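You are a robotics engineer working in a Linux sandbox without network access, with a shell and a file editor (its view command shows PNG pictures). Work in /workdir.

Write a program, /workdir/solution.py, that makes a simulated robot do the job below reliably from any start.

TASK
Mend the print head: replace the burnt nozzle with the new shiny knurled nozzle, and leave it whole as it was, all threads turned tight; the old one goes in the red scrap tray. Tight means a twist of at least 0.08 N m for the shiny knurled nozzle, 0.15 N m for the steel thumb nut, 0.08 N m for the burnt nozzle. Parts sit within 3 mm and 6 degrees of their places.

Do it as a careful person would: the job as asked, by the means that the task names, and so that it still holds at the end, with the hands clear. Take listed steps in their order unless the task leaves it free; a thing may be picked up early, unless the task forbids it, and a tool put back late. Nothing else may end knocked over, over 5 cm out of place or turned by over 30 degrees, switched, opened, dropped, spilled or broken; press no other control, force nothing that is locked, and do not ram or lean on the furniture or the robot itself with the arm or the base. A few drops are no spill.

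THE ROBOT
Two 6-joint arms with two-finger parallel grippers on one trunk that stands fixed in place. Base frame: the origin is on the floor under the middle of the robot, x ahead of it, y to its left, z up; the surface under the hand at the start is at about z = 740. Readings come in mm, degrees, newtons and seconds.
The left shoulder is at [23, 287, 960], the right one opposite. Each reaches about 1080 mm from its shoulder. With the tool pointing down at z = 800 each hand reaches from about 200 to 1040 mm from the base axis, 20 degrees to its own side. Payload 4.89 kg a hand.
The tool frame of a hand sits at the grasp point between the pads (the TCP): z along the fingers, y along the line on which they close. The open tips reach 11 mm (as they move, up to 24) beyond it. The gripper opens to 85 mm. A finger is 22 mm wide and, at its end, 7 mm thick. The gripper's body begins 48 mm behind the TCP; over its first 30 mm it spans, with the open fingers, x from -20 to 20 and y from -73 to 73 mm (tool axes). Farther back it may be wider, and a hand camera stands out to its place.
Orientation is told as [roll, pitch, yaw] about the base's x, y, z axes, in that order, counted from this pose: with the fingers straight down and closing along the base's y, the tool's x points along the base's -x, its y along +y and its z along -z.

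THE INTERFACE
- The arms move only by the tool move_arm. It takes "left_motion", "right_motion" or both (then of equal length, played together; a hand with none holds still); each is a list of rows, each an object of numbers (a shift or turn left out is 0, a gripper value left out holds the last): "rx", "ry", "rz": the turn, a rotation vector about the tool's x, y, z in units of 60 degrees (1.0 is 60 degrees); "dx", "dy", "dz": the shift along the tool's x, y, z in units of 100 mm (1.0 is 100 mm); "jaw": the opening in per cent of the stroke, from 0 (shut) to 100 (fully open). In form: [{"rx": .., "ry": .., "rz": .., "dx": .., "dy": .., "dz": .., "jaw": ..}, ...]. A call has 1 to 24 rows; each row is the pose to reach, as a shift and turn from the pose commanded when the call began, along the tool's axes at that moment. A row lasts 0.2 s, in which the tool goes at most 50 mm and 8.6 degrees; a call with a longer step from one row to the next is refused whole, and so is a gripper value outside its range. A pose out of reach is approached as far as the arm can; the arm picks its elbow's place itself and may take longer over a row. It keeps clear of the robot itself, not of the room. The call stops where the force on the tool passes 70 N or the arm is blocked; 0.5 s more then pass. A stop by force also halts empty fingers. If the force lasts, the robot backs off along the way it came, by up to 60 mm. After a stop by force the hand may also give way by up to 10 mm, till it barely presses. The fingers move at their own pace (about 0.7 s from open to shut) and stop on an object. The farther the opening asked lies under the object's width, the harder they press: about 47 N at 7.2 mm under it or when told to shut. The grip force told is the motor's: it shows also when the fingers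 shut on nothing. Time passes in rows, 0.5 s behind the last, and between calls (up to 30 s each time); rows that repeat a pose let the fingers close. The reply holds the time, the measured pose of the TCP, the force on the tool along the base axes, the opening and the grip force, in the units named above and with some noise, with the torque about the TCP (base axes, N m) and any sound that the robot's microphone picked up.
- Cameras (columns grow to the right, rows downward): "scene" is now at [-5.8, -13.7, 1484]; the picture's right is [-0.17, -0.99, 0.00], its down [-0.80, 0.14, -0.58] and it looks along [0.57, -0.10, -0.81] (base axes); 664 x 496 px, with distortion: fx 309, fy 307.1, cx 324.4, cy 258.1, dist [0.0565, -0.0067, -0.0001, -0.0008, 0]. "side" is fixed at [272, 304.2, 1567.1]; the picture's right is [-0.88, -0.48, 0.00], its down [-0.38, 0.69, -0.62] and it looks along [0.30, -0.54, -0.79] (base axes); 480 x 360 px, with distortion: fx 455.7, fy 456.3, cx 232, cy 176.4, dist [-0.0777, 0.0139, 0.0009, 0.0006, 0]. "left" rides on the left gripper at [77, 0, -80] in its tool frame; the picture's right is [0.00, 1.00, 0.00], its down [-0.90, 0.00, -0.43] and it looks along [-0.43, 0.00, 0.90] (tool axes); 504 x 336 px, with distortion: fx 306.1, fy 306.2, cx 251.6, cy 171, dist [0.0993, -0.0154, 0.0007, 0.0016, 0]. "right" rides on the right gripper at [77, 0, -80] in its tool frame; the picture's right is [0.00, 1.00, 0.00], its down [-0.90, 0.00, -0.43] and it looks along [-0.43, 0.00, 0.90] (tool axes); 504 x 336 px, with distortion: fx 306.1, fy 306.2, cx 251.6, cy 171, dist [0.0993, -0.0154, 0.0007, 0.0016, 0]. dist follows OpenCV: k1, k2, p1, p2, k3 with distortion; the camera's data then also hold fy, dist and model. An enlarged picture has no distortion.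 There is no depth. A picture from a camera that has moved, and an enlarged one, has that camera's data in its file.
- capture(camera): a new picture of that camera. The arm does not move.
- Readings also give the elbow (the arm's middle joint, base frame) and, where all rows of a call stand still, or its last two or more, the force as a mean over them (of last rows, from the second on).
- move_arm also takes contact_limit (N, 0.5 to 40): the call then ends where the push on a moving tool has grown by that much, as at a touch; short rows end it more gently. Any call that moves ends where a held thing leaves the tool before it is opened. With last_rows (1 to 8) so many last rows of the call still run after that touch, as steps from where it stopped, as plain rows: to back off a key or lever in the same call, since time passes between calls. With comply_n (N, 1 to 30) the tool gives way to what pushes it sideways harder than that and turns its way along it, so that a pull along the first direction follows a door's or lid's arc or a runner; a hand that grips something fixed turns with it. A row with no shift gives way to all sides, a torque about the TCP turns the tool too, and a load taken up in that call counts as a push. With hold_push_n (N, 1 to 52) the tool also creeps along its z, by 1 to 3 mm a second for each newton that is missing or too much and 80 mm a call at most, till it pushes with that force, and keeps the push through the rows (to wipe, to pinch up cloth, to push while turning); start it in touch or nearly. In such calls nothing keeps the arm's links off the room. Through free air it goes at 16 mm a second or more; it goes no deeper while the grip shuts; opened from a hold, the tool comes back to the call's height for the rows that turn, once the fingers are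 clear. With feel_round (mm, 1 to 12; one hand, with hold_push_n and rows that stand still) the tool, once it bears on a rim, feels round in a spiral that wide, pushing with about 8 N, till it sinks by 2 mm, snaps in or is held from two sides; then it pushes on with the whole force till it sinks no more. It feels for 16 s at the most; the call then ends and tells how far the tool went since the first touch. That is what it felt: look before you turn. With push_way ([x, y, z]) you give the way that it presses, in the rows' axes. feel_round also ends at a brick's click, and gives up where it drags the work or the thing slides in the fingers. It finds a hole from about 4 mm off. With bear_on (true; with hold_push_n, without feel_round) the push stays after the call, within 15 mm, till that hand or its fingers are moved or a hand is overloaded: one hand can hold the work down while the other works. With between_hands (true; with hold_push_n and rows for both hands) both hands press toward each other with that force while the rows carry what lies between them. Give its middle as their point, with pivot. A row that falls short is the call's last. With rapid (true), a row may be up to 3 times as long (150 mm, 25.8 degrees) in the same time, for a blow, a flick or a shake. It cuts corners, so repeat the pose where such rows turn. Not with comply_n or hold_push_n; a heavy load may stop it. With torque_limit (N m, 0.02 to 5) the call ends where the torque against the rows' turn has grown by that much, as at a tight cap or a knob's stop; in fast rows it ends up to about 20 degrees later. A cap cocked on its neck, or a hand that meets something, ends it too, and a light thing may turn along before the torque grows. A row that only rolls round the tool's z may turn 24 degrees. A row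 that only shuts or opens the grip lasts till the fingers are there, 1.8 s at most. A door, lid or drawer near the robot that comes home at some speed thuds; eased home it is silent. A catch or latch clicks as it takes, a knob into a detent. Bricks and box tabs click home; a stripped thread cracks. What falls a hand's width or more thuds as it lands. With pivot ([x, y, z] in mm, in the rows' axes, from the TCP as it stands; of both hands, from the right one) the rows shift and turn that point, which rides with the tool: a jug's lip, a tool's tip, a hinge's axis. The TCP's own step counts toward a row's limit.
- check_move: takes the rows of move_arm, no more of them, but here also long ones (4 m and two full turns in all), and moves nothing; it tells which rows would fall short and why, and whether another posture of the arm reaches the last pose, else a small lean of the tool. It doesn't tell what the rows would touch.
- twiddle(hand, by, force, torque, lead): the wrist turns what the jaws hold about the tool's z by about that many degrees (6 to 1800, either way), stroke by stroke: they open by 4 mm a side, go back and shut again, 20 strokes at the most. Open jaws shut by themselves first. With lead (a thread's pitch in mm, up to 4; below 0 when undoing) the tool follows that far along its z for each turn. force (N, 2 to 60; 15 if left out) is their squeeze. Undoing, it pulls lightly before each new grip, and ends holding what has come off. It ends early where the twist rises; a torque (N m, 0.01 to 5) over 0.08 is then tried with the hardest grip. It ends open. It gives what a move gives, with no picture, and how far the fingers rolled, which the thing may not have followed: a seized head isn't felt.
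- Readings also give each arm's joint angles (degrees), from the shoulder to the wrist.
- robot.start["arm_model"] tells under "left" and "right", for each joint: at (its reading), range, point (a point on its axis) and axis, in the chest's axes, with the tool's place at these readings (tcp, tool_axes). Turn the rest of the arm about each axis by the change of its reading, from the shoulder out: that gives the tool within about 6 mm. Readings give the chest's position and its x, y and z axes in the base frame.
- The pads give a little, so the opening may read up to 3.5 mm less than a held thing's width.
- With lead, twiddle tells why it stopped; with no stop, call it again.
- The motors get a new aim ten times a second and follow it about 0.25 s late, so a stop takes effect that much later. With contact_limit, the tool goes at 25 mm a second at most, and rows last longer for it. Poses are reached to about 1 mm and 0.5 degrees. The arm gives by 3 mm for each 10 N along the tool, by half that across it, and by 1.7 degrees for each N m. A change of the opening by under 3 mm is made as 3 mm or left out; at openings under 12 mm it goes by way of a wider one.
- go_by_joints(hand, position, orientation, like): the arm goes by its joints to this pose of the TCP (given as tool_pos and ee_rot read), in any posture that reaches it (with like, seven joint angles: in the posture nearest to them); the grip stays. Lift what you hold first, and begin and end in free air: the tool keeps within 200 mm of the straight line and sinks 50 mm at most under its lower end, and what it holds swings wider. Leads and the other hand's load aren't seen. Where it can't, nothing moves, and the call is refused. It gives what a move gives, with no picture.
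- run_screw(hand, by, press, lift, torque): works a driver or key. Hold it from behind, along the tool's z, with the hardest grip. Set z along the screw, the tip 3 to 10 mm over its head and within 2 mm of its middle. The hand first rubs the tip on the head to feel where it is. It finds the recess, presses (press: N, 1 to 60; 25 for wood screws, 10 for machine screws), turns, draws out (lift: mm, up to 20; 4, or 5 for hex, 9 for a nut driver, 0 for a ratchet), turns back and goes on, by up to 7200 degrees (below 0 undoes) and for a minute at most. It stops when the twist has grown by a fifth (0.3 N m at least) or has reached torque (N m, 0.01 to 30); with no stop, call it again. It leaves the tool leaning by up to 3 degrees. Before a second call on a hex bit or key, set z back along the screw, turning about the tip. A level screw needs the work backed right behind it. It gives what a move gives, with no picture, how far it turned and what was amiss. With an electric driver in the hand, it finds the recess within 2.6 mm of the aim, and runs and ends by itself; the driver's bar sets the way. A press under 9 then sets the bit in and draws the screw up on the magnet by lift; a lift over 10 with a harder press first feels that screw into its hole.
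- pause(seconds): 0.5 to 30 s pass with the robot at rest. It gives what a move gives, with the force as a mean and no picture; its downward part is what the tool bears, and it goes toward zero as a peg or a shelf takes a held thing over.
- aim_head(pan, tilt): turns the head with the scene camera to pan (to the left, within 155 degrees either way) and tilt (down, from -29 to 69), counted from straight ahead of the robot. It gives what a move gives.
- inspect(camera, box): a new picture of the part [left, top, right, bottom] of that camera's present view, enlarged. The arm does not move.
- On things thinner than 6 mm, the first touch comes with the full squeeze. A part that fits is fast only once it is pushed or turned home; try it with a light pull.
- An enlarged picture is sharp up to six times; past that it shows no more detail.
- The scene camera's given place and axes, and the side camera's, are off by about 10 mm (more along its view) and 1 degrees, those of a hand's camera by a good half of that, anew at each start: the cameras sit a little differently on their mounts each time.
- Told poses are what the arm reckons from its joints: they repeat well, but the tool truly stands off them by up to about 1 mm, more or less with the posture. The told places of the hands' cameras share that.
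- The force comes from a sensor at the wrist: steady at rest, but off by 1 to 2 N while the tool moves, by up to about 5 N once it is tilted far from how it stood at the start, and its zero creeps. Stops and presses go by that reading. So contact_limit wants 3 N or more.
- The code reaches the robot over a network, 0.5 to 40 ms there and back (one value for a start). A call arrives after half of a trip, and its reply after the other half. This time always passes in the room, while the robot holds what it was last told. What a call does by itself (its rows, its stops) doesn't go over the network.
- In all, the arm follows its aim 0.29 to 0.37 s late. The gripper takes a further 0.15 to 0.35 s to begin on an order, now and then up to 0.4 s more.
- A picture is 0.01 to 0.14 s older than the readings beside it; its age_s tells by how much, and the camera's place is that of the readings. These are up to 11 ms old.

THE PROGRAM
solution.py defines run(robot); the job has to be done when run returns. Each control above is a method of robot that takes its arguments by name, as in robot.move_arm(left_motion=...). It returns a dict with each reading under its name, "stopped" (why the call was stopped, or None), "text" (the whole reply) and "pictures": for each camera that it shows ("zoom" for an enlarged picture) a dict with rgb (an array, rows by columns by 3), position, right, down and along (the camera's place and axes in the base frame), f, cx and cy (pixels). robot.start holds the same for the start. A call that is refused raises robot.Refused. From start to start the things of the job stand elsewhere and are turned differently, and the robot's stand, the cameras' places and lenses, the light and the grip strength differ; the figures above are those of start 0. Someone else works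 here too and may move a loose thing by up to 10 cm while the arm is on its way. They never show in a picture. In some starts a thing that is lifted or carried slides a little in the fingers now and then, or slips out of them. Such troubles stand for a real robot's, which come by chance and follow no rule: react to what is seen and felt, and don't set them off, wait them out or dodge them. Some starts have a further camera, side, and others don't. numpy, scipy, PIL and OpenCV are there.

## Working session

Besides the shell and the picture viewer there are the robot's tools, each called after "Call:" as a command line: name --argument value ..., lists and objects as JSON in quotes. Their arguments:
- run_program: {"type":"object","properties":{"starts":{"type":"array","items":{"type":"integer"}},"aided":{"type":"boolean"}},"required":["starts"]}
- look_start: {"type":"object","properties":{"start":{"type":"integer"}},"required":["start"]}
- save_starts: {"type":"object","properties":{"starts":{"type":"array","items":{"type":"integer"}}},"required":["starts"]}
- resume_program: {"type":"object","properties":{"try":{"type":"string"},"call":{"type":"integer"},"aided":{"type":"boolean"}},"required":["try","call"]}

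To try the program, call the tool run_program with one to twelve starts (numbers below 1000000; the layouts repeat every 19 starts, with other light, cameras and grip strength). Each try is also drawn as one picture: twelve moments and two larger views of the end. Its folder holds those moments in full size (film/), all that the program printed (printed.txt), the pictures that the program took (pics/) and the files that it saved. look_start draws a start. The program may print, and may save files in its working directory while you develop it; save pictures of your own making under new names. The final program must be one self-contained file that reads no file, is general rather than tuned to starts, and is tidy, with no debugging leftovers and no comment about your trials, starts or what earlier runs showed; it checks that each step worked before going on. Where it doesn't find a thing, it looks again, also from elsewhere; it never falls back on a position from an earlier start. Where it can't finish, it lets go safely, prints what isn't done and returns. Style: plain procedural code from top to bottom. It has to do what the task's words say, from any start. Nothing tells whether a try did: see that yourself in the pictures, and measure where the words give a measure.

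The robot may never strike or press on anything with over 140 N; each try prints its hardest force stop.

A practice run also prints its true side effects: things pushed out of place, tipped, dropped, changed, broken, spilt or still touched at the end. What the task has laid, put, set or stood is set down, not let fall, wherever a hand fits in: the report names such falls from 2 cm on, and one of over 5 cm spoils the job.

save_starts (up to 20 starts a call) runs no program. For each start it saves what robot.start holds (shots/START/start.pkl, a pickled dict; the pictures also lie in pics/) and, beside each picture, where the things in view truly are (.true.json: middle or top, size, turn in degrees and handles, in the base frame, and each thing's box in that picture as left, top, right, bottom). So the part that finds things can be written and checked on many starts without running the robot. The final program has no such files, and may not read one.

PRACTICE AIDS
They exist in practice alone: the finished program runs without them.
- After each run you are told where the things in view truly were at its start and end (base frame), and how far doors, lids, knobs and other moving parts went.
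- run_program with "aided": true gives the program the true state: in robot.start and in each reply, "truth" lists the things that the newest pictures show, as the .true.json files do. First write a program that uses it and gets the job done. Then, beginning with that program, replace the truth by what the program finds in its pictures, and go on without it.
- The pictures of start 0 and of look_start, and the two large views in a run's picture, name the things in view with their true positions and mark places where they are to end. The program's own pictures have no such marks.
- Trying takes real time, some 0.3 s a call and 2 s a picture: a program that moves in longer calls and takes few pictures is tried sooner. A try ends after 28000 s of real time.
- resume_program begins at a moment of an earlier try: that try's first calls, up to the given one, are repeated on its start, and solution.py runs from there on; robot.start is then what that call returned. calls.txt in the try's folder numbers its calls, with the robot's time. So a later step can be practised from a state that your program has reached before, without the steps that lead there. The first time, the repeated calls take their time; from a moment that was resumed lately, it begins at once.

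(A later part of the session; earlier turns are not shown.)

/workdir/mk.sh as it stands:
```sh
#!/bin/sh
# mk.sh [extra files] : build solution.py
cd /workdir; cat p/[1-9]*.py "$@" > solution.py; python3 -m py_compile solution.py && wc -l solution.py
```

View /workdir/m_a.png

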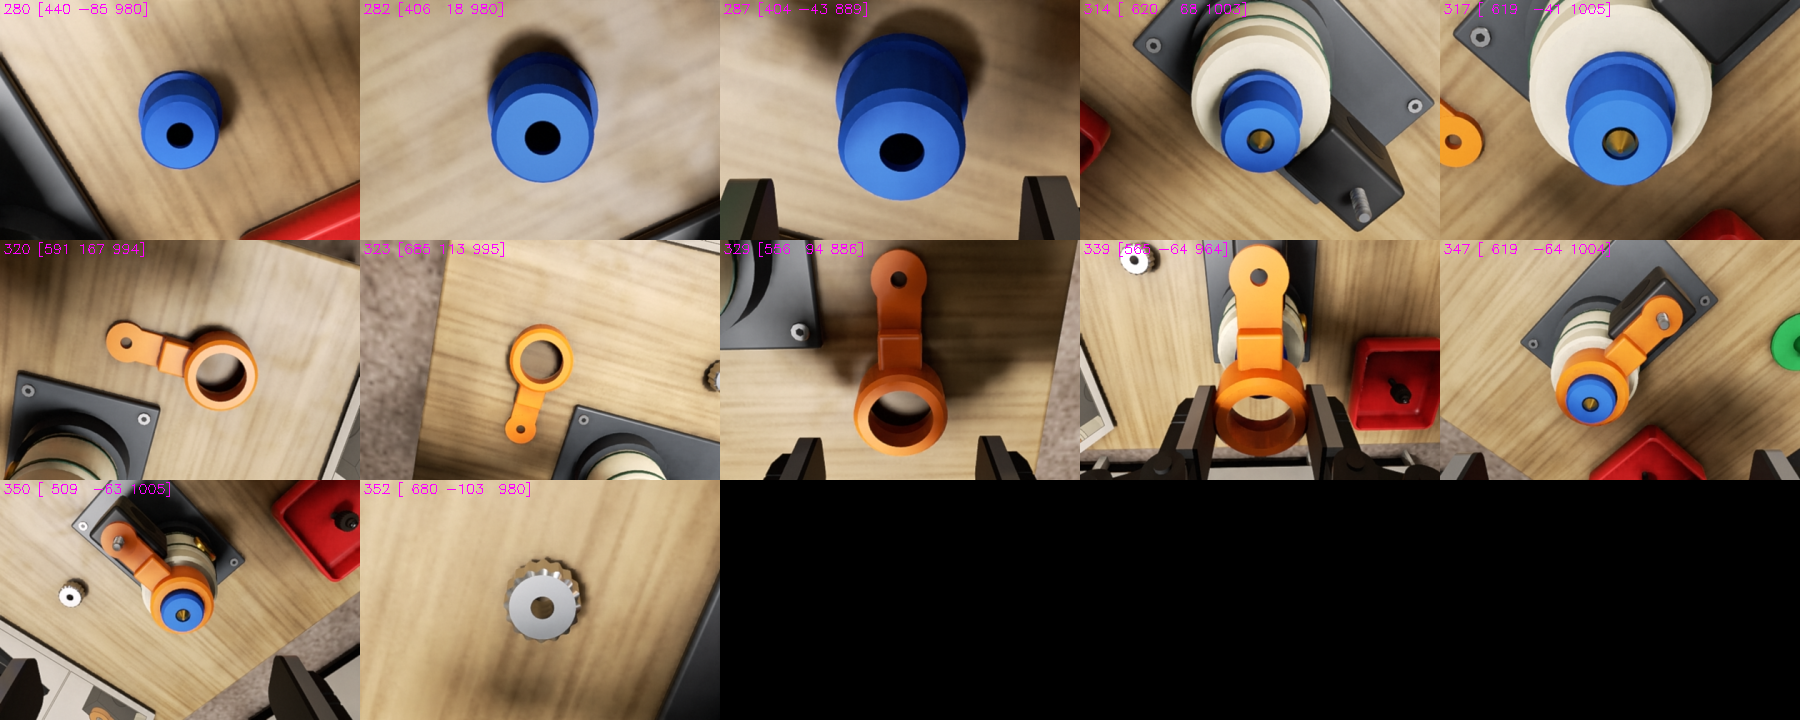

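View /workdir/m_b.png

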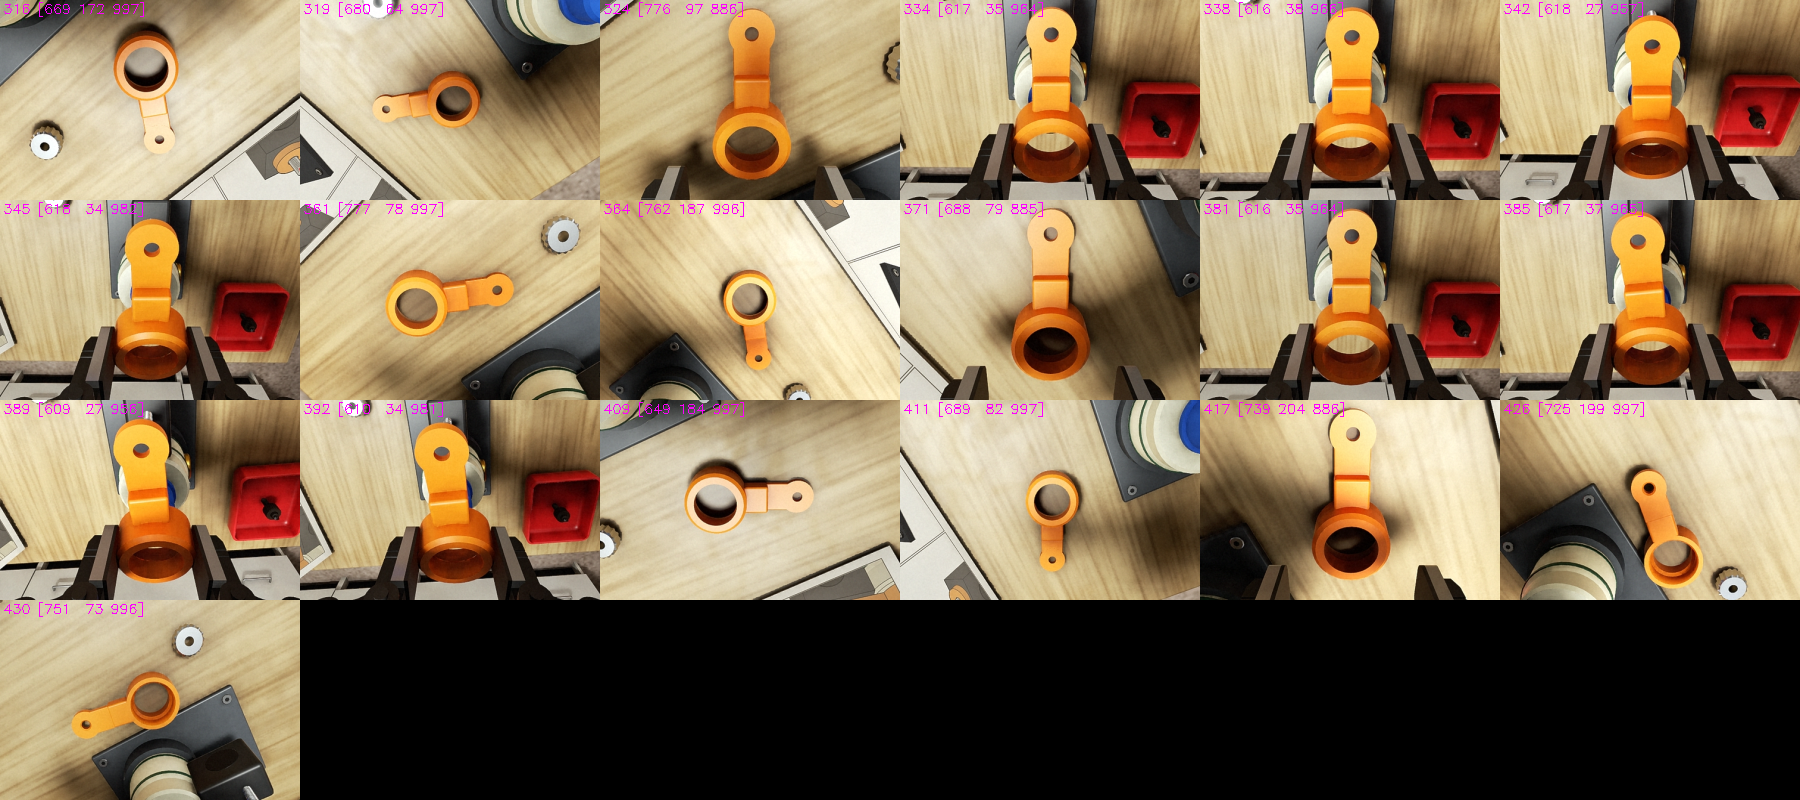

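View /workdir/m_c.png

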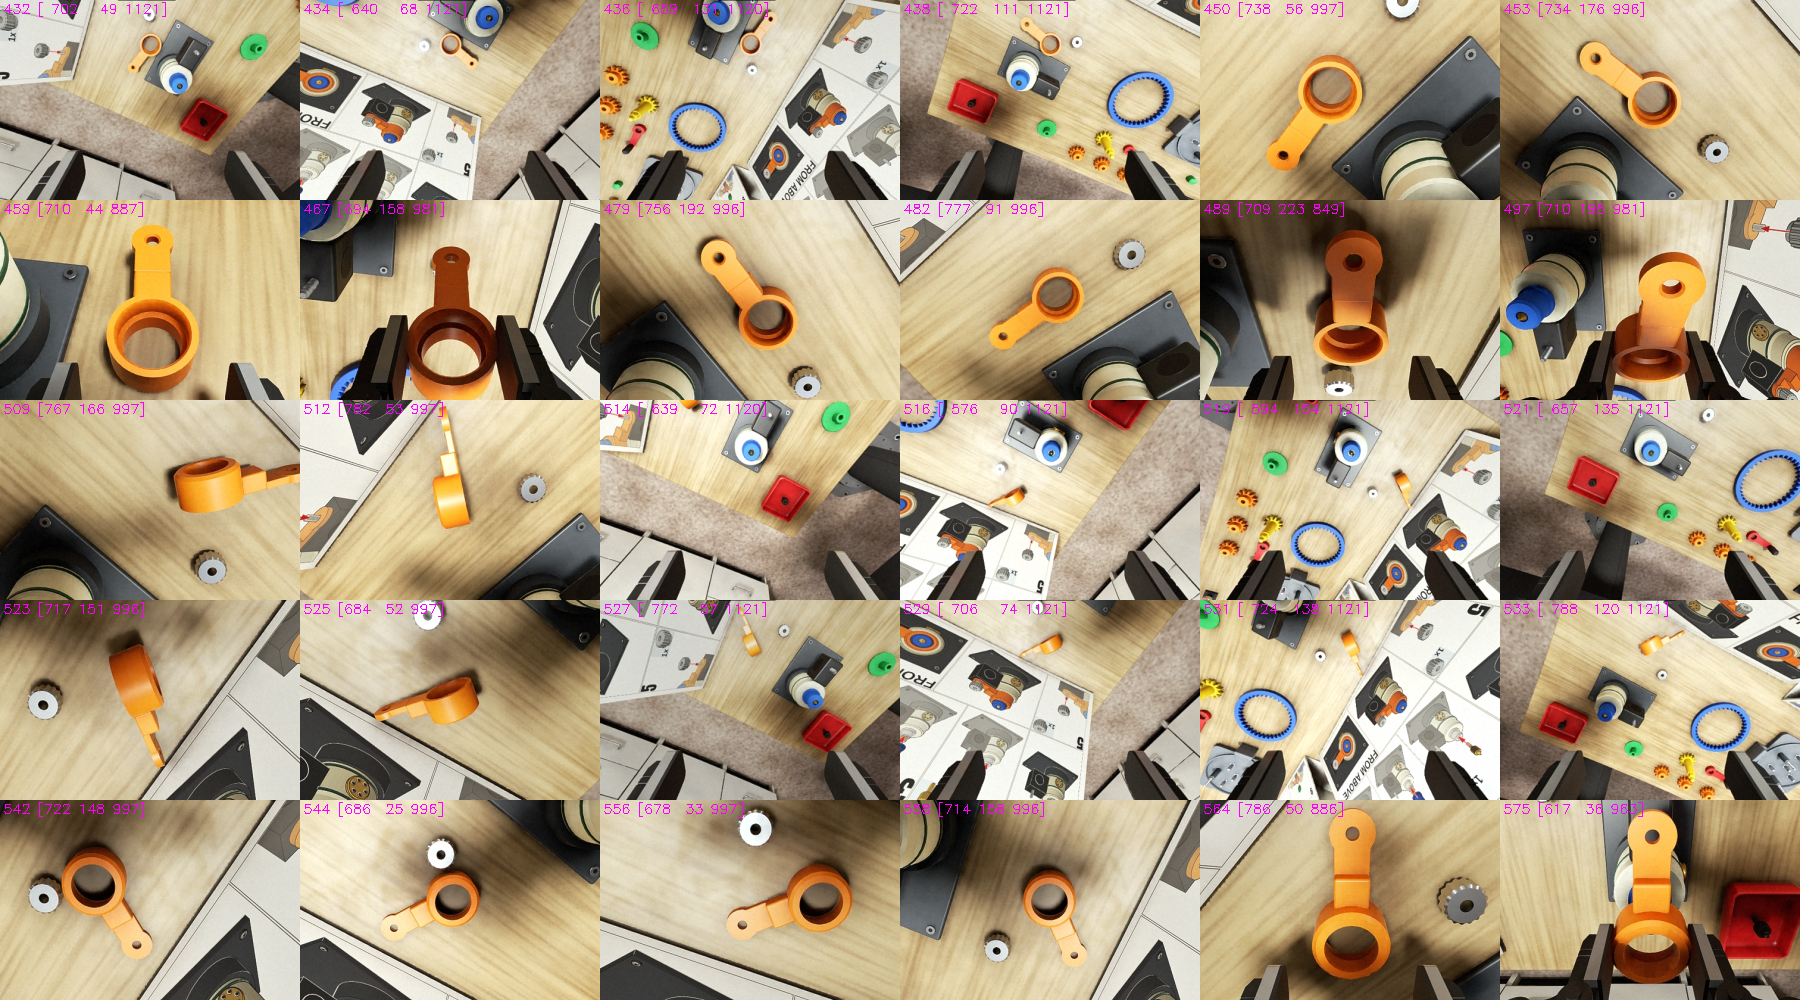

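```bash
cd /workdir && cp solution.py final_043.py && cat lg.sh && ./mk.sh src/dev.py
```

```text
#!/bin/sh
# lg.sh run from to
awk -v a=$2 -v b=$3 '{n=substr($1,2)+0; if(n>=a&&n<=b) print}' runs/$1/log.txt | sed -e 's/the commanded pose is now the measured one//; s/(left hand)//; s/ roll [-0-9.]*//; s/(1 is at the shoulder)//; s/; another posture of the arm reaches the last pose//; s/  */ /g; s/\[ /[/g; s/silicone //g; s/cooling //g; s/thumb //g; s/truetilt/tt/' | cut -c1-${4:-200}
1431 solution.py
```

Call:
run_program --starts '[202,204,210,121,122,123,124,125,126,127,128,129]' --aided true

```text
start 202: the program ran to its end; ended at 1280 s after 400 calls; force stops 0; side effects: none; picture: runs/044_start202/film.png
truly, at the start (base frame, mm): cooling duct middle [515.0, 40.0, 824.0], turned -90.0 degrees; shiny knurled nozzle middle [422.0, 93.0, 747.0], turned -91.0 degrees; silicone sock middle [515.0, 63.0, 831.0], turned -90.0 degrees; steel thumb nut middle [515.0, 9.0, 826.0], turned -90.0 degrees; burnt nozzle middle [515.0, 63.0, 831.0], turned -90.0 degrees; red scrap tray top [613.0, -4.0, 744.0], turned 5.0 degrees; print head leaflet middle [779.0, -15.0, 873.0], turned -90.0 degrees; ring gear middle [560.0, -190.0, 746.0], turned -90.0 degrees; sun gear middle [442.0, -180.0, 776.0], turned -90.0 degrees; scrap tray middle [613.0, -4.0, 752.0], turned 5.0 degrees; hand crank middle [440.0, -277.0, 757.0], turned -94.0 degrees; planet gear middle [373.0, -145.0, 751.0], turned -90.0 degrees; nozzle stand middle [400.0, -45.0, 752.0], turned -90.0 degrees; planet gear middle [373.0, -220.0, 751.0], turned -79.0 degrees; gearbox base middle [555.0, -376.0, 769.0], turned -90.0 degrees; planet gear middle [373.0, -295.0,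 751.0], turned -68.0 degrees
truly, at the end (base frame, mm): cooling duct middle [515.0, 41.0, 824.0], turned -89.0 degrees; shiny knurled nozzle middle [515.0, 63.0, 831.0], turned 154.0 degrees; silicone sock middle [515.0, 63.0, 831.0], turned -10.0 degrees; steel thumb nut middle [515.0, 9.0, 826.0], turned 164.0 degrees; burnt nozzle middle [614.0, -3.0, 761.0], turned -47.0 degrees; red scrap tray top [613.0, -4.0, 744.0], turned 6.0 degrees; print head leaflet middle [779.0, -15.0, 873.0], turned -90.0 degrees; scrap tray middle [613.0, -4.0, 752.0], turned 6.0 degrees; ring gear middle [560.0, -190.0, 746.0], turned -90.0 degrees; nozzle stand middle [400.0, -45.0, 752.0], turned -90.0 degrees; sun gear middle [442.0, -180.0, 776.0], turned -90.0 degrees; skate bearing middle [370.0, -533.0, 755.0], turned -90.0 degrees; planet gear middle [373.0, -145.0, 751.0], turned -90.0 degrees; brass thumb nut middle [445.0, -575.0, 748.0], turned 90.0 degrees; skate bearing middle [370.0, -479.0, 755.0], turned -90.0 degrees; brass thumb nut middle [445.0, -515.0, 748.0], turned 90.0 degrees
[167] Could not screw in the new nozzle: the new nozzle is no longer where it was.
[299] Could not put on the cooling duct: the cooling duct does not go onto its seat.

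start 204: the program ran to its end; ended at 1225 s after 352 calls; force stops 0; side effects: none; picture: runs/044_start204/film.png
truly, at the start (base frame, mm): cooling duct middle [565.0, -10.0, 824.0], turned -90.0 degrees; shiny knurled nozzle middle [619.0, -122.0, 747.0], turned -40.0 degrees; silicone sock middle [565.0, 13.0, 831.0], turned -90.0 degrees; steel thumb nut middle [565.0, -41.0, 826.0], turned -90.0 degrees; burnt nozzle middle [565.0, 13.0, 831.0], turned -90.0 degrees; red scrap tray top [445.0, 80.0, 744.0], turned -90.0 degrees; ring gear middle [610.0, -240.0, 746.0], turned -90.0 degrees; print head leaflet middle [823.0, -72.0, 873.0], turned -86.0 degrees; sun gear middle [492.0, -230.0, 776.0], turned -90.0 degrees; hand crank middle [490.0, -327.0, 757.0], turned -94.0 degrees; gearbox base middle [605.0, -426.0, 769.0], turned -90.0 degrees; planet gear middle [423.0, -270.0, 751.0], turned -79.0 degrees; planet gear middle [423.0, -195.0, 751.0], turned -90.0 degrees; scrap tray middle [445.0, 80.0, 752.0], turned -90.0 degrees; nozzle stand middle [450.0, -95.0, 752.0], turned -90.0 degrees; planet gear middle [423.0, -345.0, 751.0], turned -68.0 degrees
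truly, at the end (base frame, mm): cooling duct middle [566.0, -9.0, 824.0], turned -90.0 degrees; shiny knurled nozzle middle [565.0, 13.0, 831.0], turned 26.0 degrees; silicone sock middle [565.0, 13.0, 831.0], turned -71.0 degrees; steel thumb nut middle [565.0, -41.0, 826.0], turned -140.0 degrees; burnt nozzle middle [445.0, 80.0, 761.0], turned -16.0 degrees; red scrap tray top [445.0, 80.0, 744.0], turned -90.0 degrees; scrap tray middle [445.0, 80.0, 752.0], turned -90.0 degrees; nozzle stand middle [450.0, -95.0, 752.0], turned -90.0 degrees; skate bearing middle [420.0, -583.0, 755.0], turned -90.0 degrees; skate bearing middle [420.0, -529.0, 755.0], turned -90.0 degrees; planet gear middle [423.0, -195.0, 751.0], turned -90.0 degrees; bearing stand middle [420.0, -610.0, 748.0], turned -90.0 degrees; brass thumb nut middle [495.0, -565.0, 748.0], turned 90.0 degrees; brass thumb nut middle [495.0, -625.0, 748.0], turned 90.0 degrees; sun gear middle [492.0, -230.0, 776.0], turned -90.0 degrees; shaft cap middle [490.0, -500.0, 747.0], turned 90.0 degrees
[167] Could not screw in the new nozzle: the new nozzle is no longer where it was.

start 210: the program ran to its end; ended at 1193 s after 331 calls; force stops 0; side effects: none; picture: runs/044_start210/film.png
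truly, at the start (base frame, mm): cooling duct middle [615.0, 91.0, 824.0], turned -90.0 degrees; shiny knurled nozzle middle [489.0, 79.0, 747.0], turned 51.0 degrees; silicone sock middle [615.0, 113.0, 831.0], turned -90.0 degrees; steel thumb nut middle [615.0, 59.0, 826.0], turned -90.0 degrees; burnt nozzle middle [615.0, 113.0, 831.0], turned -90.0 degrees; red scrap tray top [495.0, 180.0, 744.0], turned -90.0 degrees; sun gear middle [542.0, -130.0, 776.0], turned -90.0 degrees; planet gear middle [473.0, -95.0, 751.0], turned -90.0 degrees; nozzle stand middle [500.0, 5.0, 752.0], turned -90.0 degrees; planet gear middle [473.0, -170.0, 751.0], turned -79.0 degrees; ring gear middle [660.0, -140.0, 746.0], turned -90.0 degrees; hand crank middle [541.0, -227.0, 757.0], turned -94.0 degrees; scrap tray middle [495.0, 180.0, 752.0], turned -90.0 degrees; planet gear middle [473.0, -245.0, 751.0], turned -68.0 degrees; gearbox base middle [655.0, -326.0, 769.0], turned -90.0 degrees
truly, at the end (base frame, mm): cooling duct middle [615.0, 91.0, 824.0], turned -91.0 degrees; shiny knurled nozzle middle [615.0, 113.0, 831.0], turned 82.0 degrees; silicone sock middle [615.0, 113.0, 831.0], turned -92.0 degrees; steel thumb nut middle [615.0, 59.0, 826.0], turned -135.0 degrees; burnt nozzle middle [496.0, 181.0, 761.0], turned -47.0 degrees; red scrap tray top [495.0, 180.0, 744.0], turned -90.0 degrees; scrap tray middle [495.0, 180.0, 752.0], turned -90.0 degrees; nozzle stand middle [500.0, 5.0, 752.0], turned -90.0 degrees; planet gear middle [473.0, -95.0, 751.0], turned -90.0 degrees; skate bearing middle [470.0, -483.0, 755.0], turned -90.0 degrees; bearing stand middle [470.0, -510.0, 748.0], turned -90.0 degrees; sun gear middle [542.0, -130.0, 776.0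], turned -90.0 degrees; skate bearing middle [470.0, -429.0, 755.0], turned -90.0 degrees; brass thumb nut middle [545.0, -525.0, 748.0], turned 90.0 degrees; brass thumb nut middle [545.0, -465.0, 748.0], turned 90.0 degrees; planet gear middle [473.0, -170.0, 751.0], turned -79.0 degrees
[67] Could not take off the thumb nut: stopped in row 5 (left hand): the held thing left the tool; the commanded pose is now the measured one.

start 121: the program ran to its end; ended at 1280 s after 369 calls; force stops 0; side effects: none; picture: runs/044_start121/film.png
truly, at the start (base frame, mm): cooling duct middle [615.0, -59.0, 824.0], turned -90.0 degrees; shiny knurled nozzle middle [672.0, -170.0, 747.0], turned -101.0 degrees; silicone sock middle [615.0, -37.0, 831.0], turned -90.0 degrees; steel thumb nut middle [615.0, -91.0, 826.0], turned -90.0 degrees; burnt nozzle middle [615.0, -37.0, 831.0], turned -90.0 degrees; red scrap tray top [712.0, -43.0, 744.0], turned -103.0 degrees; sun gear middle [542.0, -280.0, 776.0], turned -90.0 degrees; hand crank middle [541.0, -377.0, 757.0], turned -94.0 degrees; gearbox base middle [655.0, -476.0, 769.0], turned -90.0 degrees; planet gear middle [473.0, -395.0, 751.0], turned -68.0 degrees; ring gear middle [660.0, -290.0, 746.0], turned -90.0 degrees; planet gear middle [473.0, -320.0, 751.0], turned -79.0 degrees; scrap tray middle [712.0, -43.0, 752.0], turned -103.0 degrees; shaft cap middle [540.0, -550.0, 747.0], turned 90.0 degrees; planet gear middle [473.0, -245.0, 751.0], turned -90.0 degrees; skate bearing middle [470.0, -579.0, 755.0], turned -90.0 degrees
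truly, at the end (base frame, mm): cooling duct middle [615.0, -59.0, 824.0], turned -90.0 degrees; shiny knurled nozzle middle [615.0, -37.0, 831.0], turned -18.0 degrees; silicone sock middle [615.0, -37.0, 831.0], turned -103.0 degrees; steel thumb nut middle [615.0, -91.0, 826.0], turned 20.0 degrees; burnt nozzle middle [712.0, -43.0, 761.0], turned 89.0 degrees; red scrap tray top [712.0, -43.0, 744.0], turned -103.0 degrees; scrap tray middle [712.0, -43.0, 752.0], turned -103.0 degrees; print head leaflet middle [884.0, -117.0, 873.0], turned -90.0 degrees; nozzle stand middle [500.0, -145.0, 752.0], turned -90.0 degrees; ring gear middle [660.0, -290.0, 746.0], turned -90.0 degrees; sun gear middle [542.0, -280.0, 776.0], turned -90.0 degrees; skate bearing middle [470.0, -579.0, 755.0], turned -90.0 degrees; skate bearing middle [470.0, -633.0, 755.0], turned -90.0 degrees; planet gear middle [473.0, -245.0, 751.0], turned -90.0 degrees; bearing stand middle [470.0, -660.0, 748.0], turned -90.0 degrees; shaft cap middle [540.0, -550.0, 747.0], turned 90.0 degrees
[176] Could not screw in the new nozzle: stopped in row 5 (left hand): the held thing left the tool; the commanded pose is now the measured one.

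start 122: the program ran to its end; ended at 1322 s after 381 calls; force stops 0; side effects: none; picture: runs/044_start122/film.png
truly, at the start (base frame, mm): cooling duct middle [565.0, 90.0, 824.0], turned -90.0 degrees; shiny knurled nozzle middle [637.0, 8.0, 747.0], turned 108.0 degrees; silicone sock middle [565.0, 113.0, 831.0], turned -90.0 degrees; steel thumb nut middle [565.0, 59.0, 826.0], turned -90.0 degrees; red scrap tray top [476.0, 119.0, 744.0], turned 174.0 degrees; ring gear middle [610.0, -140.0, 746.0], turned -90.0 degrees; sun gear middle [492.0, -130.0, 776.0], turned -90.0 degrees; hand crank middle [490.0, -227.0, 757.0], turned -94.0 degrees; gearbox base middle [605.0, -326.0, 769.0], turned -90.0 degrees; planet gear middle [423.0, -245.0, 751.0], turned -68.0 degrees; planet gear middle [423.0, -170.0, 751.0], turned -79.0 degrees; planet gear middle [423.0, -95.0, 751.0], turned -90.0 degrees; gearbox leaflet middle [829.0, -415.0, 873.0], turned -90.0 degrees; shaft cap middle [490.0, -400.0, 747.0], turned 90.0 degrees; print head leaflet middle [827.0, 25.0, 873.0], turned -88.0 degrees; nozzle stand middle [450.0, 5.0, 752.0], turned -90.0 degrees
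truly, at the end (base frame, mm): cooling duct middle [565.0, 90.0, 824.0], turned -90.0 degrees; shiny knurled nozzle middle [565.0, 113.0, 831.0], turned 73.0 degrees; silicone sock middle [565.0, 113.0, 831.0], turned -141.0 degrees; steel thumb nut middle [565.0, 59.0, 826.0], turned -164.0 degrees; burnt nozzle middle [476.0, 118.0, 761.0], turned -92.0 degrees; red scrap tray top [476.0, 119.0, 744.0], turned 174.0 degrees; scrap tray middle [476.0, 119.0, 752.0], turned 174.0 degrees; nozzle stand middle [450.0, 5.0, 752.0], turned -90.0 degrees; planet gear middle [423.0, -95.0, 751.0], turned -90.0 degrees; sun gear middle [492.0, -130.0, 776.0], turned -90.0 degrees; skate bearing middle [420.0, -483.0, 755.0], turned -90.0 degrees; bearing stand middle [420.0, -510.0, 748.0], turned -90.0 degrees; planet gear middle [423.0, -170.0, 751.0], turned -79.0 degrees; ring gear middle [610.0, -140.0, 746.0], turned -90.0 degrees; brass thumb nut middle [495.0, -525.0, 748.0], turned 90.0 degrees; skate bearing middle [420.0, -429.0, 755.0], turned -90.0 degrees
[255] Could not put on the cooling duct: the cooling duct is no longer where it was.

start 123: the program ran to its end; ended at 1266 s after 376 calls; force stops 0; side effects: none; picture: runs/044_start123/film.png
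truly, at the start (base frame, mm): cooling duct middle [465.0, 40.0, 824.0], turned -90.0 degrees; shiny knurled nozzle middle [408.0, -47.0, 747.0], turned -177.0 degrees; silicone sock middle [465.0, 63.0, 831.0], turned -90.0 degrees; steel thumb nut middle [465.0, 9.0, 826.0], turned -90.0 degrees; burnt nozzle middle [465.0, 63.0, 831.0], turned -90.0 degrees; red scrap tray top [341.0, 75.0, 744.0], turned -90.0 degrees; print head leaflet middle [730.0, -24.0, 873.0], turned -86.0 degrees; ring gear middle [510.0, -190.0, 746.0], turned -90.0 degrees; sun gear middle [392.0, -180.0, 776.0], turned -90.0 degrees; hand crank middle [390.0, -277.0, 757.0], turned -94.0 degrees; planet gear middle [323.0, -145.0, 751.0], turned -90.0 degrees; nozzle stand middle [350.0, -45.0, 752.0], turned -90.0 degrees; planet gear middle [323.0, -220.0, 751.0], turned -79.0 degrees; gearbox base middle [505.0, -376.0, 769.0], turned -90.0 degrees; planet gear middle [323.0, -295.0, 751.0], turned -68.0 degrees
truly, at the end (base frame, mm): cooling duct middle [465.0, 40.0, 824.0], turned -91.0 degrees; shiny knurled nozzle middle [465.0, 63.0, 831.0], turned 59.0 degrees; silicone sock middle [465.0, 63.0, 831.0], turned -121.0 degrees; steel thumb nut middle [465.0, 9.0, 826.0], turned 106.0 degrees; burnt nozzle middle [342.0, 76.0, 760.0], turned -46.0 degrees; red scrap tray top [341.0, 75.0, 744.0], turned -90.0 degrees; scrap tray middle [341.0, 75.0, 752.0], turned -90.0 degrees; nozzle stand middle [350.0, -45.0, 752.0], turned -90.0 degrees; planet gear middle [323.0, -145.0, 751.0], turned -90.0 degrees; sun gear middle [392.0, -180.0, 776.0], turned -90.0 degrees; brass thumb nut middle [395.0, -575.0, 748.0], turned 90.0 degrees; brass thumb nut middle [395.0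, -515.0, 748.0], turned 90.0 degrees; skate bearing middle [320.0, -533.0, 755.0], turned -90.0 degrees; planet gear middle [323.0, -220.0, 751.0], turned -79.0 degrees; skate bearing middle [320.0, -479.0, 755.0], turned -90.0 degrees; three-armed cover middle [509.0, -577.0, 751.0], turned -82.0 degrees
[39] Could not find and measure the head: the pictures of the head do not agree.

start 124: the program ran to its end; ended at 1199 s after 329 calls; force stops 0; side effects: none; picture: runs/044_start124/film.png
truly, at the start (base frame, mm): cooling duct middle [665.0, 90.0, 824.0], turned -90.0 degrees; shiny knurled nozzle middle [616.0, 206.0, 747.0], turned -2.0 degrees; silicone sock middle [665.0, 113.0, 831.0], turned -90.0 degrees; steel thumb nut middle [665.0, 59.0, 826.0], turned -90.0 degrees; burnt nozzle middle [665.0, 113.0, 831.0], turned -90.0 degrees; red scrap tray top [532.0, 123.0, 744.0], turned 75.0 degrees; sun gear middle [592.0, -130.0, 776.0], turned -90.0 degrees; planet gear middle [523.0, -95.0, 751.0], turned -90.0 degrees; nozzle stand middle [550.0, 5.0, 752.0], turned -90.0 degrees; planet gear middle [523.0, -170.0, 751.0], turned -79.0 degrees; hand crank middle [590.0, -227.0, 757.0], turned -94.0 degrees; ring gear middle [710.0, -140.0, 746.0], turned -90.0 degrees; planet gear middle [523.0, -245.0, 751.0], turned -68.0 degrees; scrap tray middle [532.0, 123.0, 752.0], turned 75.0 degrees
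truly, at the end (base frame, mm): cooling duct middle [665.0, 91.0, 824.0], turned -91.0 degrees; shiny knurled nozzle middle [665.0, 113.0, 831.0], turned 89.0 degrees; silicone sock middle [665.0, 113.0, 831.0], turned -171.0 degrees; steel thumb nut middle [665.0, 59.0, 826.0], turned 25.0 degrees; burnt nozzle middle [531.0, 123.0, 761.0], turned 76.0 degrees; red scrap tray top [532.0, 123.0, 744.0], turned 75.0 degrees; scrap tray middle [532.0, 123.0, 752.0], turned 75.0 degrees; nozzle stand middle [550.0, 5.0, 752.0], turned -90.0 degrees; planet gear middle [523.0, -95.0, 751.0], turned -90.0 degrees; sun gear middle [592.0, -130.0, 776.0], turned -90.0 degrees; planet gear middle [523.0, -170.0, 751.0], turned -79.0 degrees; skate bearing middle [520.0, -483.0, 755.0], turned -90.0 degrees; bearing stand middle [520.0, -510.0, 748.0], turned -90.0 degrees; ring gear middle [710.0, -140.0, 746.0], turned -90.0 degrees; skate bearing middle [520.0, -429.0, 755.0], turned -90.0 degrees; brass thumb nut middle [595.0, -525.0, 748.0], turned 90.0 degrees

start 125: the program ran to its end; ended at 1711 s after 571 calls; force stops 0; side effects: none; picture: runs/044_start125/film.png
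truly, at the start (base frame, mm): cooling duct middle [665.0, -10.0, 824.0], turned -90.0 degrees; shiny knurled nozzle middle [750.0, -39.0, 747.0], turned -145.0 degrees; silicone sock middle [665.0, 13.0, 831.0], turned -90.0 degrees; steel thumb nut middle [665.0, -41.0, 826.0], turned -90.0 degrees; burnt nozzle middle [665.0, 13.0, 831.0], turned -90.0 degrees; red scrap tray top [549.0, 6.0, 744.0], turned -139.0 degrees; sun gear middle [592.0, -230.0, 776.0], turned -90.0 degrees; planet gear middle [523.0, -195.0, 751.0], turned -90.0 degrees; planet gear middle [523.0, -270.0, 751.0], turned -79.0 degrees; scrap tray middle [549.0, 6.0, 752.0], turned -139.0 degrees; nozzle stand middle [550.0, -95.0, 752.0], turned -90.0 degrees; planet gear middle [523.0, -345.0, 751.0], turned -68.0 degrees; hand crank middle [590.0, -327.0, 757.0], turned -94.0 degrees; ring gear middle [710.0, -240.0, 746.0], turned -90.0 degrees
truly, at the end (base frame, mm): cooling duct middle [665.0, -9.0, 824.0], turned -90.0 degrees; shiny knurled nozzle middle [665.0, 13.0, 831.0], turned 34.0 degrees; silicone sock middle [665.0, 13.0, 831.0], turned -125.0 degrees; steel thumb nut middle [665.0, -41.0, 826.0], turned 10.0 degrees; burnt nozzle middle [549.0, 6.0, 761.0], turned 54.0 degrees; red scrap tray top [549.0, 6.0, 744.0], turned -139.0 degrees; scrap tray middle [549.0, 6.0, 752.0], turned -139.0 degrees; nozzle stand middle [550.0, -95.0, 752.0], turned -90.0 degrees; planet gear middle [523.0, -195.0, 751.0], turned -90.0 degrees; sun gear middle [592.0, -230.0, 776.0], turned -90.0 degrees; planet gear middle [523.0, -270.0, 751.0], turned -79.0 degrees; ring gear middle [710.0, -240.0, 746.0], turned -90.0 degrees; skate bearing middle [520.0, -583.0, 755.0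], turned -90.0 degrees; skate bearing middle [520.0, -529.0, 755.0], turned -90.0 degrees; bearing stand middle [520.0, -610.0, 748.0], turned -90.0 degrees; print head leaflet middle [913.0, -69.0, 873.0], turned -86.0 degrees
[281] Could not screw in the new nozzle: no good grip on the new nozzle was found.
[371] Could not screw in the new nozzle: the new nozzle is no longer where it was.
[537] Could not screw on the thumb nut: the jaws shut to 0 mm, not on the thumb nut.

start 126: the program ran to its end; ended at 1189 s after 327 calls; force stops 1, the hardest at 92 N; side effects: none; picture: runs/044_start126/film.png
truly, at the start (base frame, mm): cooling duct middle [515.0, 40.0, 824.0], turned -90.0 degrees; shiny knurled nozzle middle [422.0, 93.0, 747.0], turned -91.0 degrees; silicone sock middle [515.0, 63.0, 831.0], turned -90.0 degrees; steel thumb nut middle [515.0, 9.0, 826.0], turned -90.0 degrees; burnt nozzle middle [515.0, 63.0, 831.0], turned -90.0 degrees; red scrap tray top [613.0, -4.0, 744.0], turned 5.0 degrees; sun gear middle [442.0, -180.0, 776.0], turned -90.0 degrees; ring gear middle [560.0, -190.0, 746.0], turned -90.0 degrees; hand crank middle [440.0, -277.0, 757.0], turned -94.0 degrees; planet gear middle [373.0, -145.0, 751.0], turned -90.0 degrees; planet gear middle [373.0, -220.0, 751.0], turned -79.0 degrees; scrap tray middle [613.0, -4.0, 752.0], turned 5.0 degrees; nozzle stand middle [400.0, -45.0, 752.0], turned -90.0 degrees; print head leaflet middle [779.0, -15.0, 873.0], turned -90.0 degrees; planet gear middle [373.0, -295.0, 751.0], turned -68.0 degrees; gearbox base middle [555.0, -376.0, 769.0], turned -90.0 degrees
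truly, at the end (base frame, mm): cooling duct middle [515.0, 41.0, 824.0], turned -90.0 degrees; shiny knurled nozzle middle [515.0, 63.0, 831.0], turned 76.0 degrees; silicone sock middle [515.0, 63.0, 831.0], turned -114.0 degrees; steel thumb nut middle [515.0, 9.0, 826.0], turned 129.0 degrees; burnt nozzle middle [612.0, -4.0, 761.0], turned -49.0 degrees; red scrap tray top [613.0, -4.0, 744.0], turned 6.0 degrees; print head leaflet middle [779.0, -15.0, 873.0], turned -90.0 degrees; scrap tray middle [613.0, -4.0, 752.0], turned 6.0 degrees; ring gear middle [560.0, -190.0, 746.0], turned -90.0 degrees; nozzle stand middle [400.0, -45.0, 752.0], turned -90.0 degrees; sun gear middle [442.0, -180.0, 776.0], turned -90.0 degrees; skate bearing middle [370.0, -533.0, 755.0], turned -90.0 degrees; planet gear middle [373.0, -145.0, 751.0], turned -90.0 degrees; brass thumb nut middle [445.0, -575.0, 748.0], turned 90.0 degrees; skate bearing middle [370.0, -479.0, 755.0], turned -90.0 degrees; brass thumb nut middle [445.0, -515.0, 748.0], turned 90.0 degrees
[118] Could not take off the silicone sock: stopped in row 14 (left hand): the force on the tool passed its limit at 92 N (the readings are from after the stop); the commanded pose is now the measured one.

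start 127: the program ran to its end; ended at 1200 s after 359 calls; force stops 0; side effects: none; picture: runs/044_start127/film.png
truly, at the start (base frame, mm): cooling duct middle [515.0, 140.0, 824.0], turned -90.0 degrees; shiny knurled nozzle middle [570.0, 14.0, 747.0], turned 111.0 degrees; silicone sock middle [515.0, 163.0, 831.0], turned -90.0 degrees; steel thumb nut middle [515.0, 109.0, 826.0], turned -90.0 degrees; burnt nozzle middle [515.0, 163.0, 831.0], turned -90.0 degrees; red scrap tray top [417.0, 147.0, 744.0], turned -152.0 degrees; sun gear middle [442.0, -80.0, 776.0], turned -90.0 degrees; ring gear middle [560.0, -90.0, 746.0], turned -90.0 degrees; hand crank middle [440.0, -177.0, 757.0], turned -94.0 degrees; gearbox base middle [555.0, -276.0, 769.0], turned -90.0 degrees; planet gear middle [373.0, -120.0, 751.0], turned -79.0 degrees; planet gear middle [373.0, -195.0, 751.0], turned -68.0 degrees; planet gear middle [373.0, -45.0, 751.0], turned -90.0 degrees; print head leaflet middle [760.0, 83.0, 873.0], turned -91.0 degrees; gearbox leaflet middle [779.0, -365.0, 873.0], turned -90.0 degrees; shaft cap middle [440.0, -350.0, 747.0], turned 90.0 degrees
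truly, at the end (base frame, mm): cooling duct middle [515.0, 141.0, 824.0], turned -90.0 degrees; shiny knurled nozzle middle [515.0, 163.0, 831.0], turned 27.0 degrees; silicone sock middle [515.0, 163.0, 831.0], turned -81.0 degrees; steel thumb nut middle [515.0, 109.0, 826.0], turned 27.0 degrees; burnt nozzle middle [418.0, 147.0, 761.0], turned -45.0 degrees; red scrap tray top [417.0, 147.0, 744.0], turned -152.0 degrees; scrap tray middle [417.0, 147.0, 752.0], turned -152.0 degrees; nozzle stand middle [400.0, 55.0, 752.0], turned -90.0 degrees; planet gear middle [373.0, -45.0, 751.0], turned -90.0 degrees; sun gear middle [442.0, -80.0, 776.0], turned -90.0 degrees; planet gear middle [373.0, -120.0, 751.0], turned -79.0 degrees; ring gear middle [560.0, -90.0, 746.0], turned -90.0 degrees; brass thumb nut middle [445.0, -475.0, 748.0], turned 90.0 degrees; print head leaflet middle [760.0, 83.0, 873.0], turned -91.0 degrees; skate bearing middle [370.0, -433.0, 755.0], turned -90.0 degrees; bearing stand middle [370.0, -460.0, 748.0], turned -90.0 degrees

start 128: the program ran to its end; ended at 1189 s after 331 calls; force stops 0; side effects: none; picture: runs/044_start128/film.png
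truly, at the start (base frame, mm): cooling duct middle [565.0, -10.0, 824.0], turned -90.0 degrees; shiny knurled nozzle middle [619.0, -122.0, 747.0], turned -40.0 degrees; silicone sock middle [565.0, 13.0, 831.0], turned -90.0 degrees; steel thumb nut middle [565.0, -41.0, 826.0], turned -90.0 degrees; burnt nozzle middle [565.0, 13.0, 831.0], turned -90.0 degrees; red scrap tray top [445.0, 80.0, 744.0], turned -90.0 degrees; ring gear middle [610.0, -240.0, 746.0], turned -90.0 degrees; sun gear middle [492.0, -230.0, 776.0], turned -90.0 degrees; print head leaflet middle [823.0, -72.0, 873.0], turned -86.0 degrees; hand crank middle [490.0, -327.0, 757.0], turned -94.0 degrees; planet gear middle [423.0, -195.0, 751.0], turned -90.0 degrees; planet gear middle [423.0, -270.0, 751.0], turned -79.0 degrees; nozzle stand middle [450.0, -95.0, 752.0], turned -90.0 degrees; gearbox base middle [605.0, -426.0, 769.0], turned -90.0 degrees; planet gear middle [423.0, -345.0, 751.0], turned -68.0 degrees; scrap tray middle [445.0, 80.0, 752.0], turned -90.0 degrees
truly, at the end (base frame, mm): cooling duct middle [565.0, -9.0, 824.0], turned -90.0 degrees; shiny knurled nozzle middle [565.0, 13.0, 831.0], turned 58.0 degrees; silicone sock middle [565.0, 13.0, 831.0], turned -102.0 degrees; steel thumb nut middle [565.0, -41.0, 826.0], turned -142.0 degrees; burnt nozzle middle [446.0, 81.0, 761.0], turned -31.0 degrees; red scrap tray top [445.0, 80.0, 744.0], turned -90.0 degrees; scrap tray middle [445.0, 80.0, 752.0], turned -90.0 degrees; nozzle stand middle [450.0, -95.0, 752.0], turned -90.0 degrees; skate bearing middle [420.0, -583.0, 755.0], turned -90.0 degrees; skate bearing middle [420.0, -529.0, 755.0], turned -90.0 degrees; planet gear middle [423.0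, -195.0, 751.0], turned -90.0 degrees; bearing stand middle [420.0, -610.0, 748.0], turned -90.0 degrees; brass thumb nut middle [495.0, -565.0, 748.0], turned 90.0 degrees; brass thumb nut middle [495.0, -625.0, 748.0], turned 90.0 degrees; sun gear middle [492.0, -230.0, 776.0], turned -90.0 degrees; shaft cap middle [490.0, -500.0, 747.0], turned 90.0 degrees

start 129: the program ran to its end; ended at 1242 s after 379 calls; force stops 0; side effects: none; picture: runs/044_start129/film.png
truly, at the start (base frame, mm): cooling duct middle [565.0, -10.0, 824.0], turned -90.0 degrees; shiny knurled nozzle middle [664.0, 5.0, 747.0], turned 112.0 degrees; silicone sock middle [565.0, 13.0, 831.0], turned -90.0 degrees; steel thumb nut middle [565.0, -41.0, 826.0], turned -90.0 degrees; burnt nozzle middle [565.0, 13.0, 831.0], turned -90.0 degrees; red scrap tray top [462.0, 48.0, 744.0], turned -132.0 degrees; sun gear middle [492.0, -230.0, 776.0], turned -90.0 degrees; ring gear middle [610.0, -240.0, 746.0], turned -90.0 degrees; planet gear middle [423.0, -195.0, 751.0], turned -90.0 degrees; nozzle stand middle [450.0, -95.0, 752.0], turned -90.0 degrees; hand crank middle [490.0, -327.0, 757.0], turned -94.0 degrees; planet gear middle [423.0, -270.0, 751.0], turned -79.0 degrees; print head leaflet middle [825.0, -77.0, 873.0], turned -91.0 degrees; planet gear middle [423.0, -345.0, 751.0], turned -68.0 degrees; gearbox base middle [605.0, -426.0, 769.0], turned -90.0 degrees; scrap tray middle [462.0, 48.0, 752.0], turned -132.0 degrees
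truly, at the end (base frame, mm): cooling duct middle [565.0, -10.0, 824.0], turned -90.0 degrees; shiny knurled nozzle middle [565.0, 13.0, 831.0], turned 40.0 degrees; silicone sock middle [565.0, 13.0, 831.0], turned -71.0 degrees; steel thumb nut middle [565.0, -41.0, 826.0], turned 35.0 degrees; burnt nozzle middle [462.0, 48.0, 761.0], turned 59.0 degrees; red scrap tray top [462.0, 48.0, 744.0], turned -132.0 degrees; scrap tray middle [462.0, 48.0, 752.0], turned -132.0 degrees; nozzle stand middle [450.0, -95.0, 752.0], turned -90.0 degrees; planet gear middle [423.0, -195.0, 751.0], turned -90.0 degrees; sun gear middle [492.0, -230.0, 776.0], turned -90.0 degrees; skate bearing middle [420.0, -583.0, 755.0], turned -90.0 degrees; skate bearing middle [420.0, -529.0, 755.0], turned -90.0 degrees; bearing stand middle [420.0, -610.0, 748.0], turned -90.0 degrees; brass thumb nut middle [495.0, -565.0, 748.0], turned 90.0 degrees; brass thumb nut middle [495.0, -625.0, 748.0], turned 90.0 degrees; shaft cap middle [490.0, -500.0, 747.0], turned 90.0 degrees
[170] Could not screw in the new nozzle: the new nozzle is no longer where it was.
```

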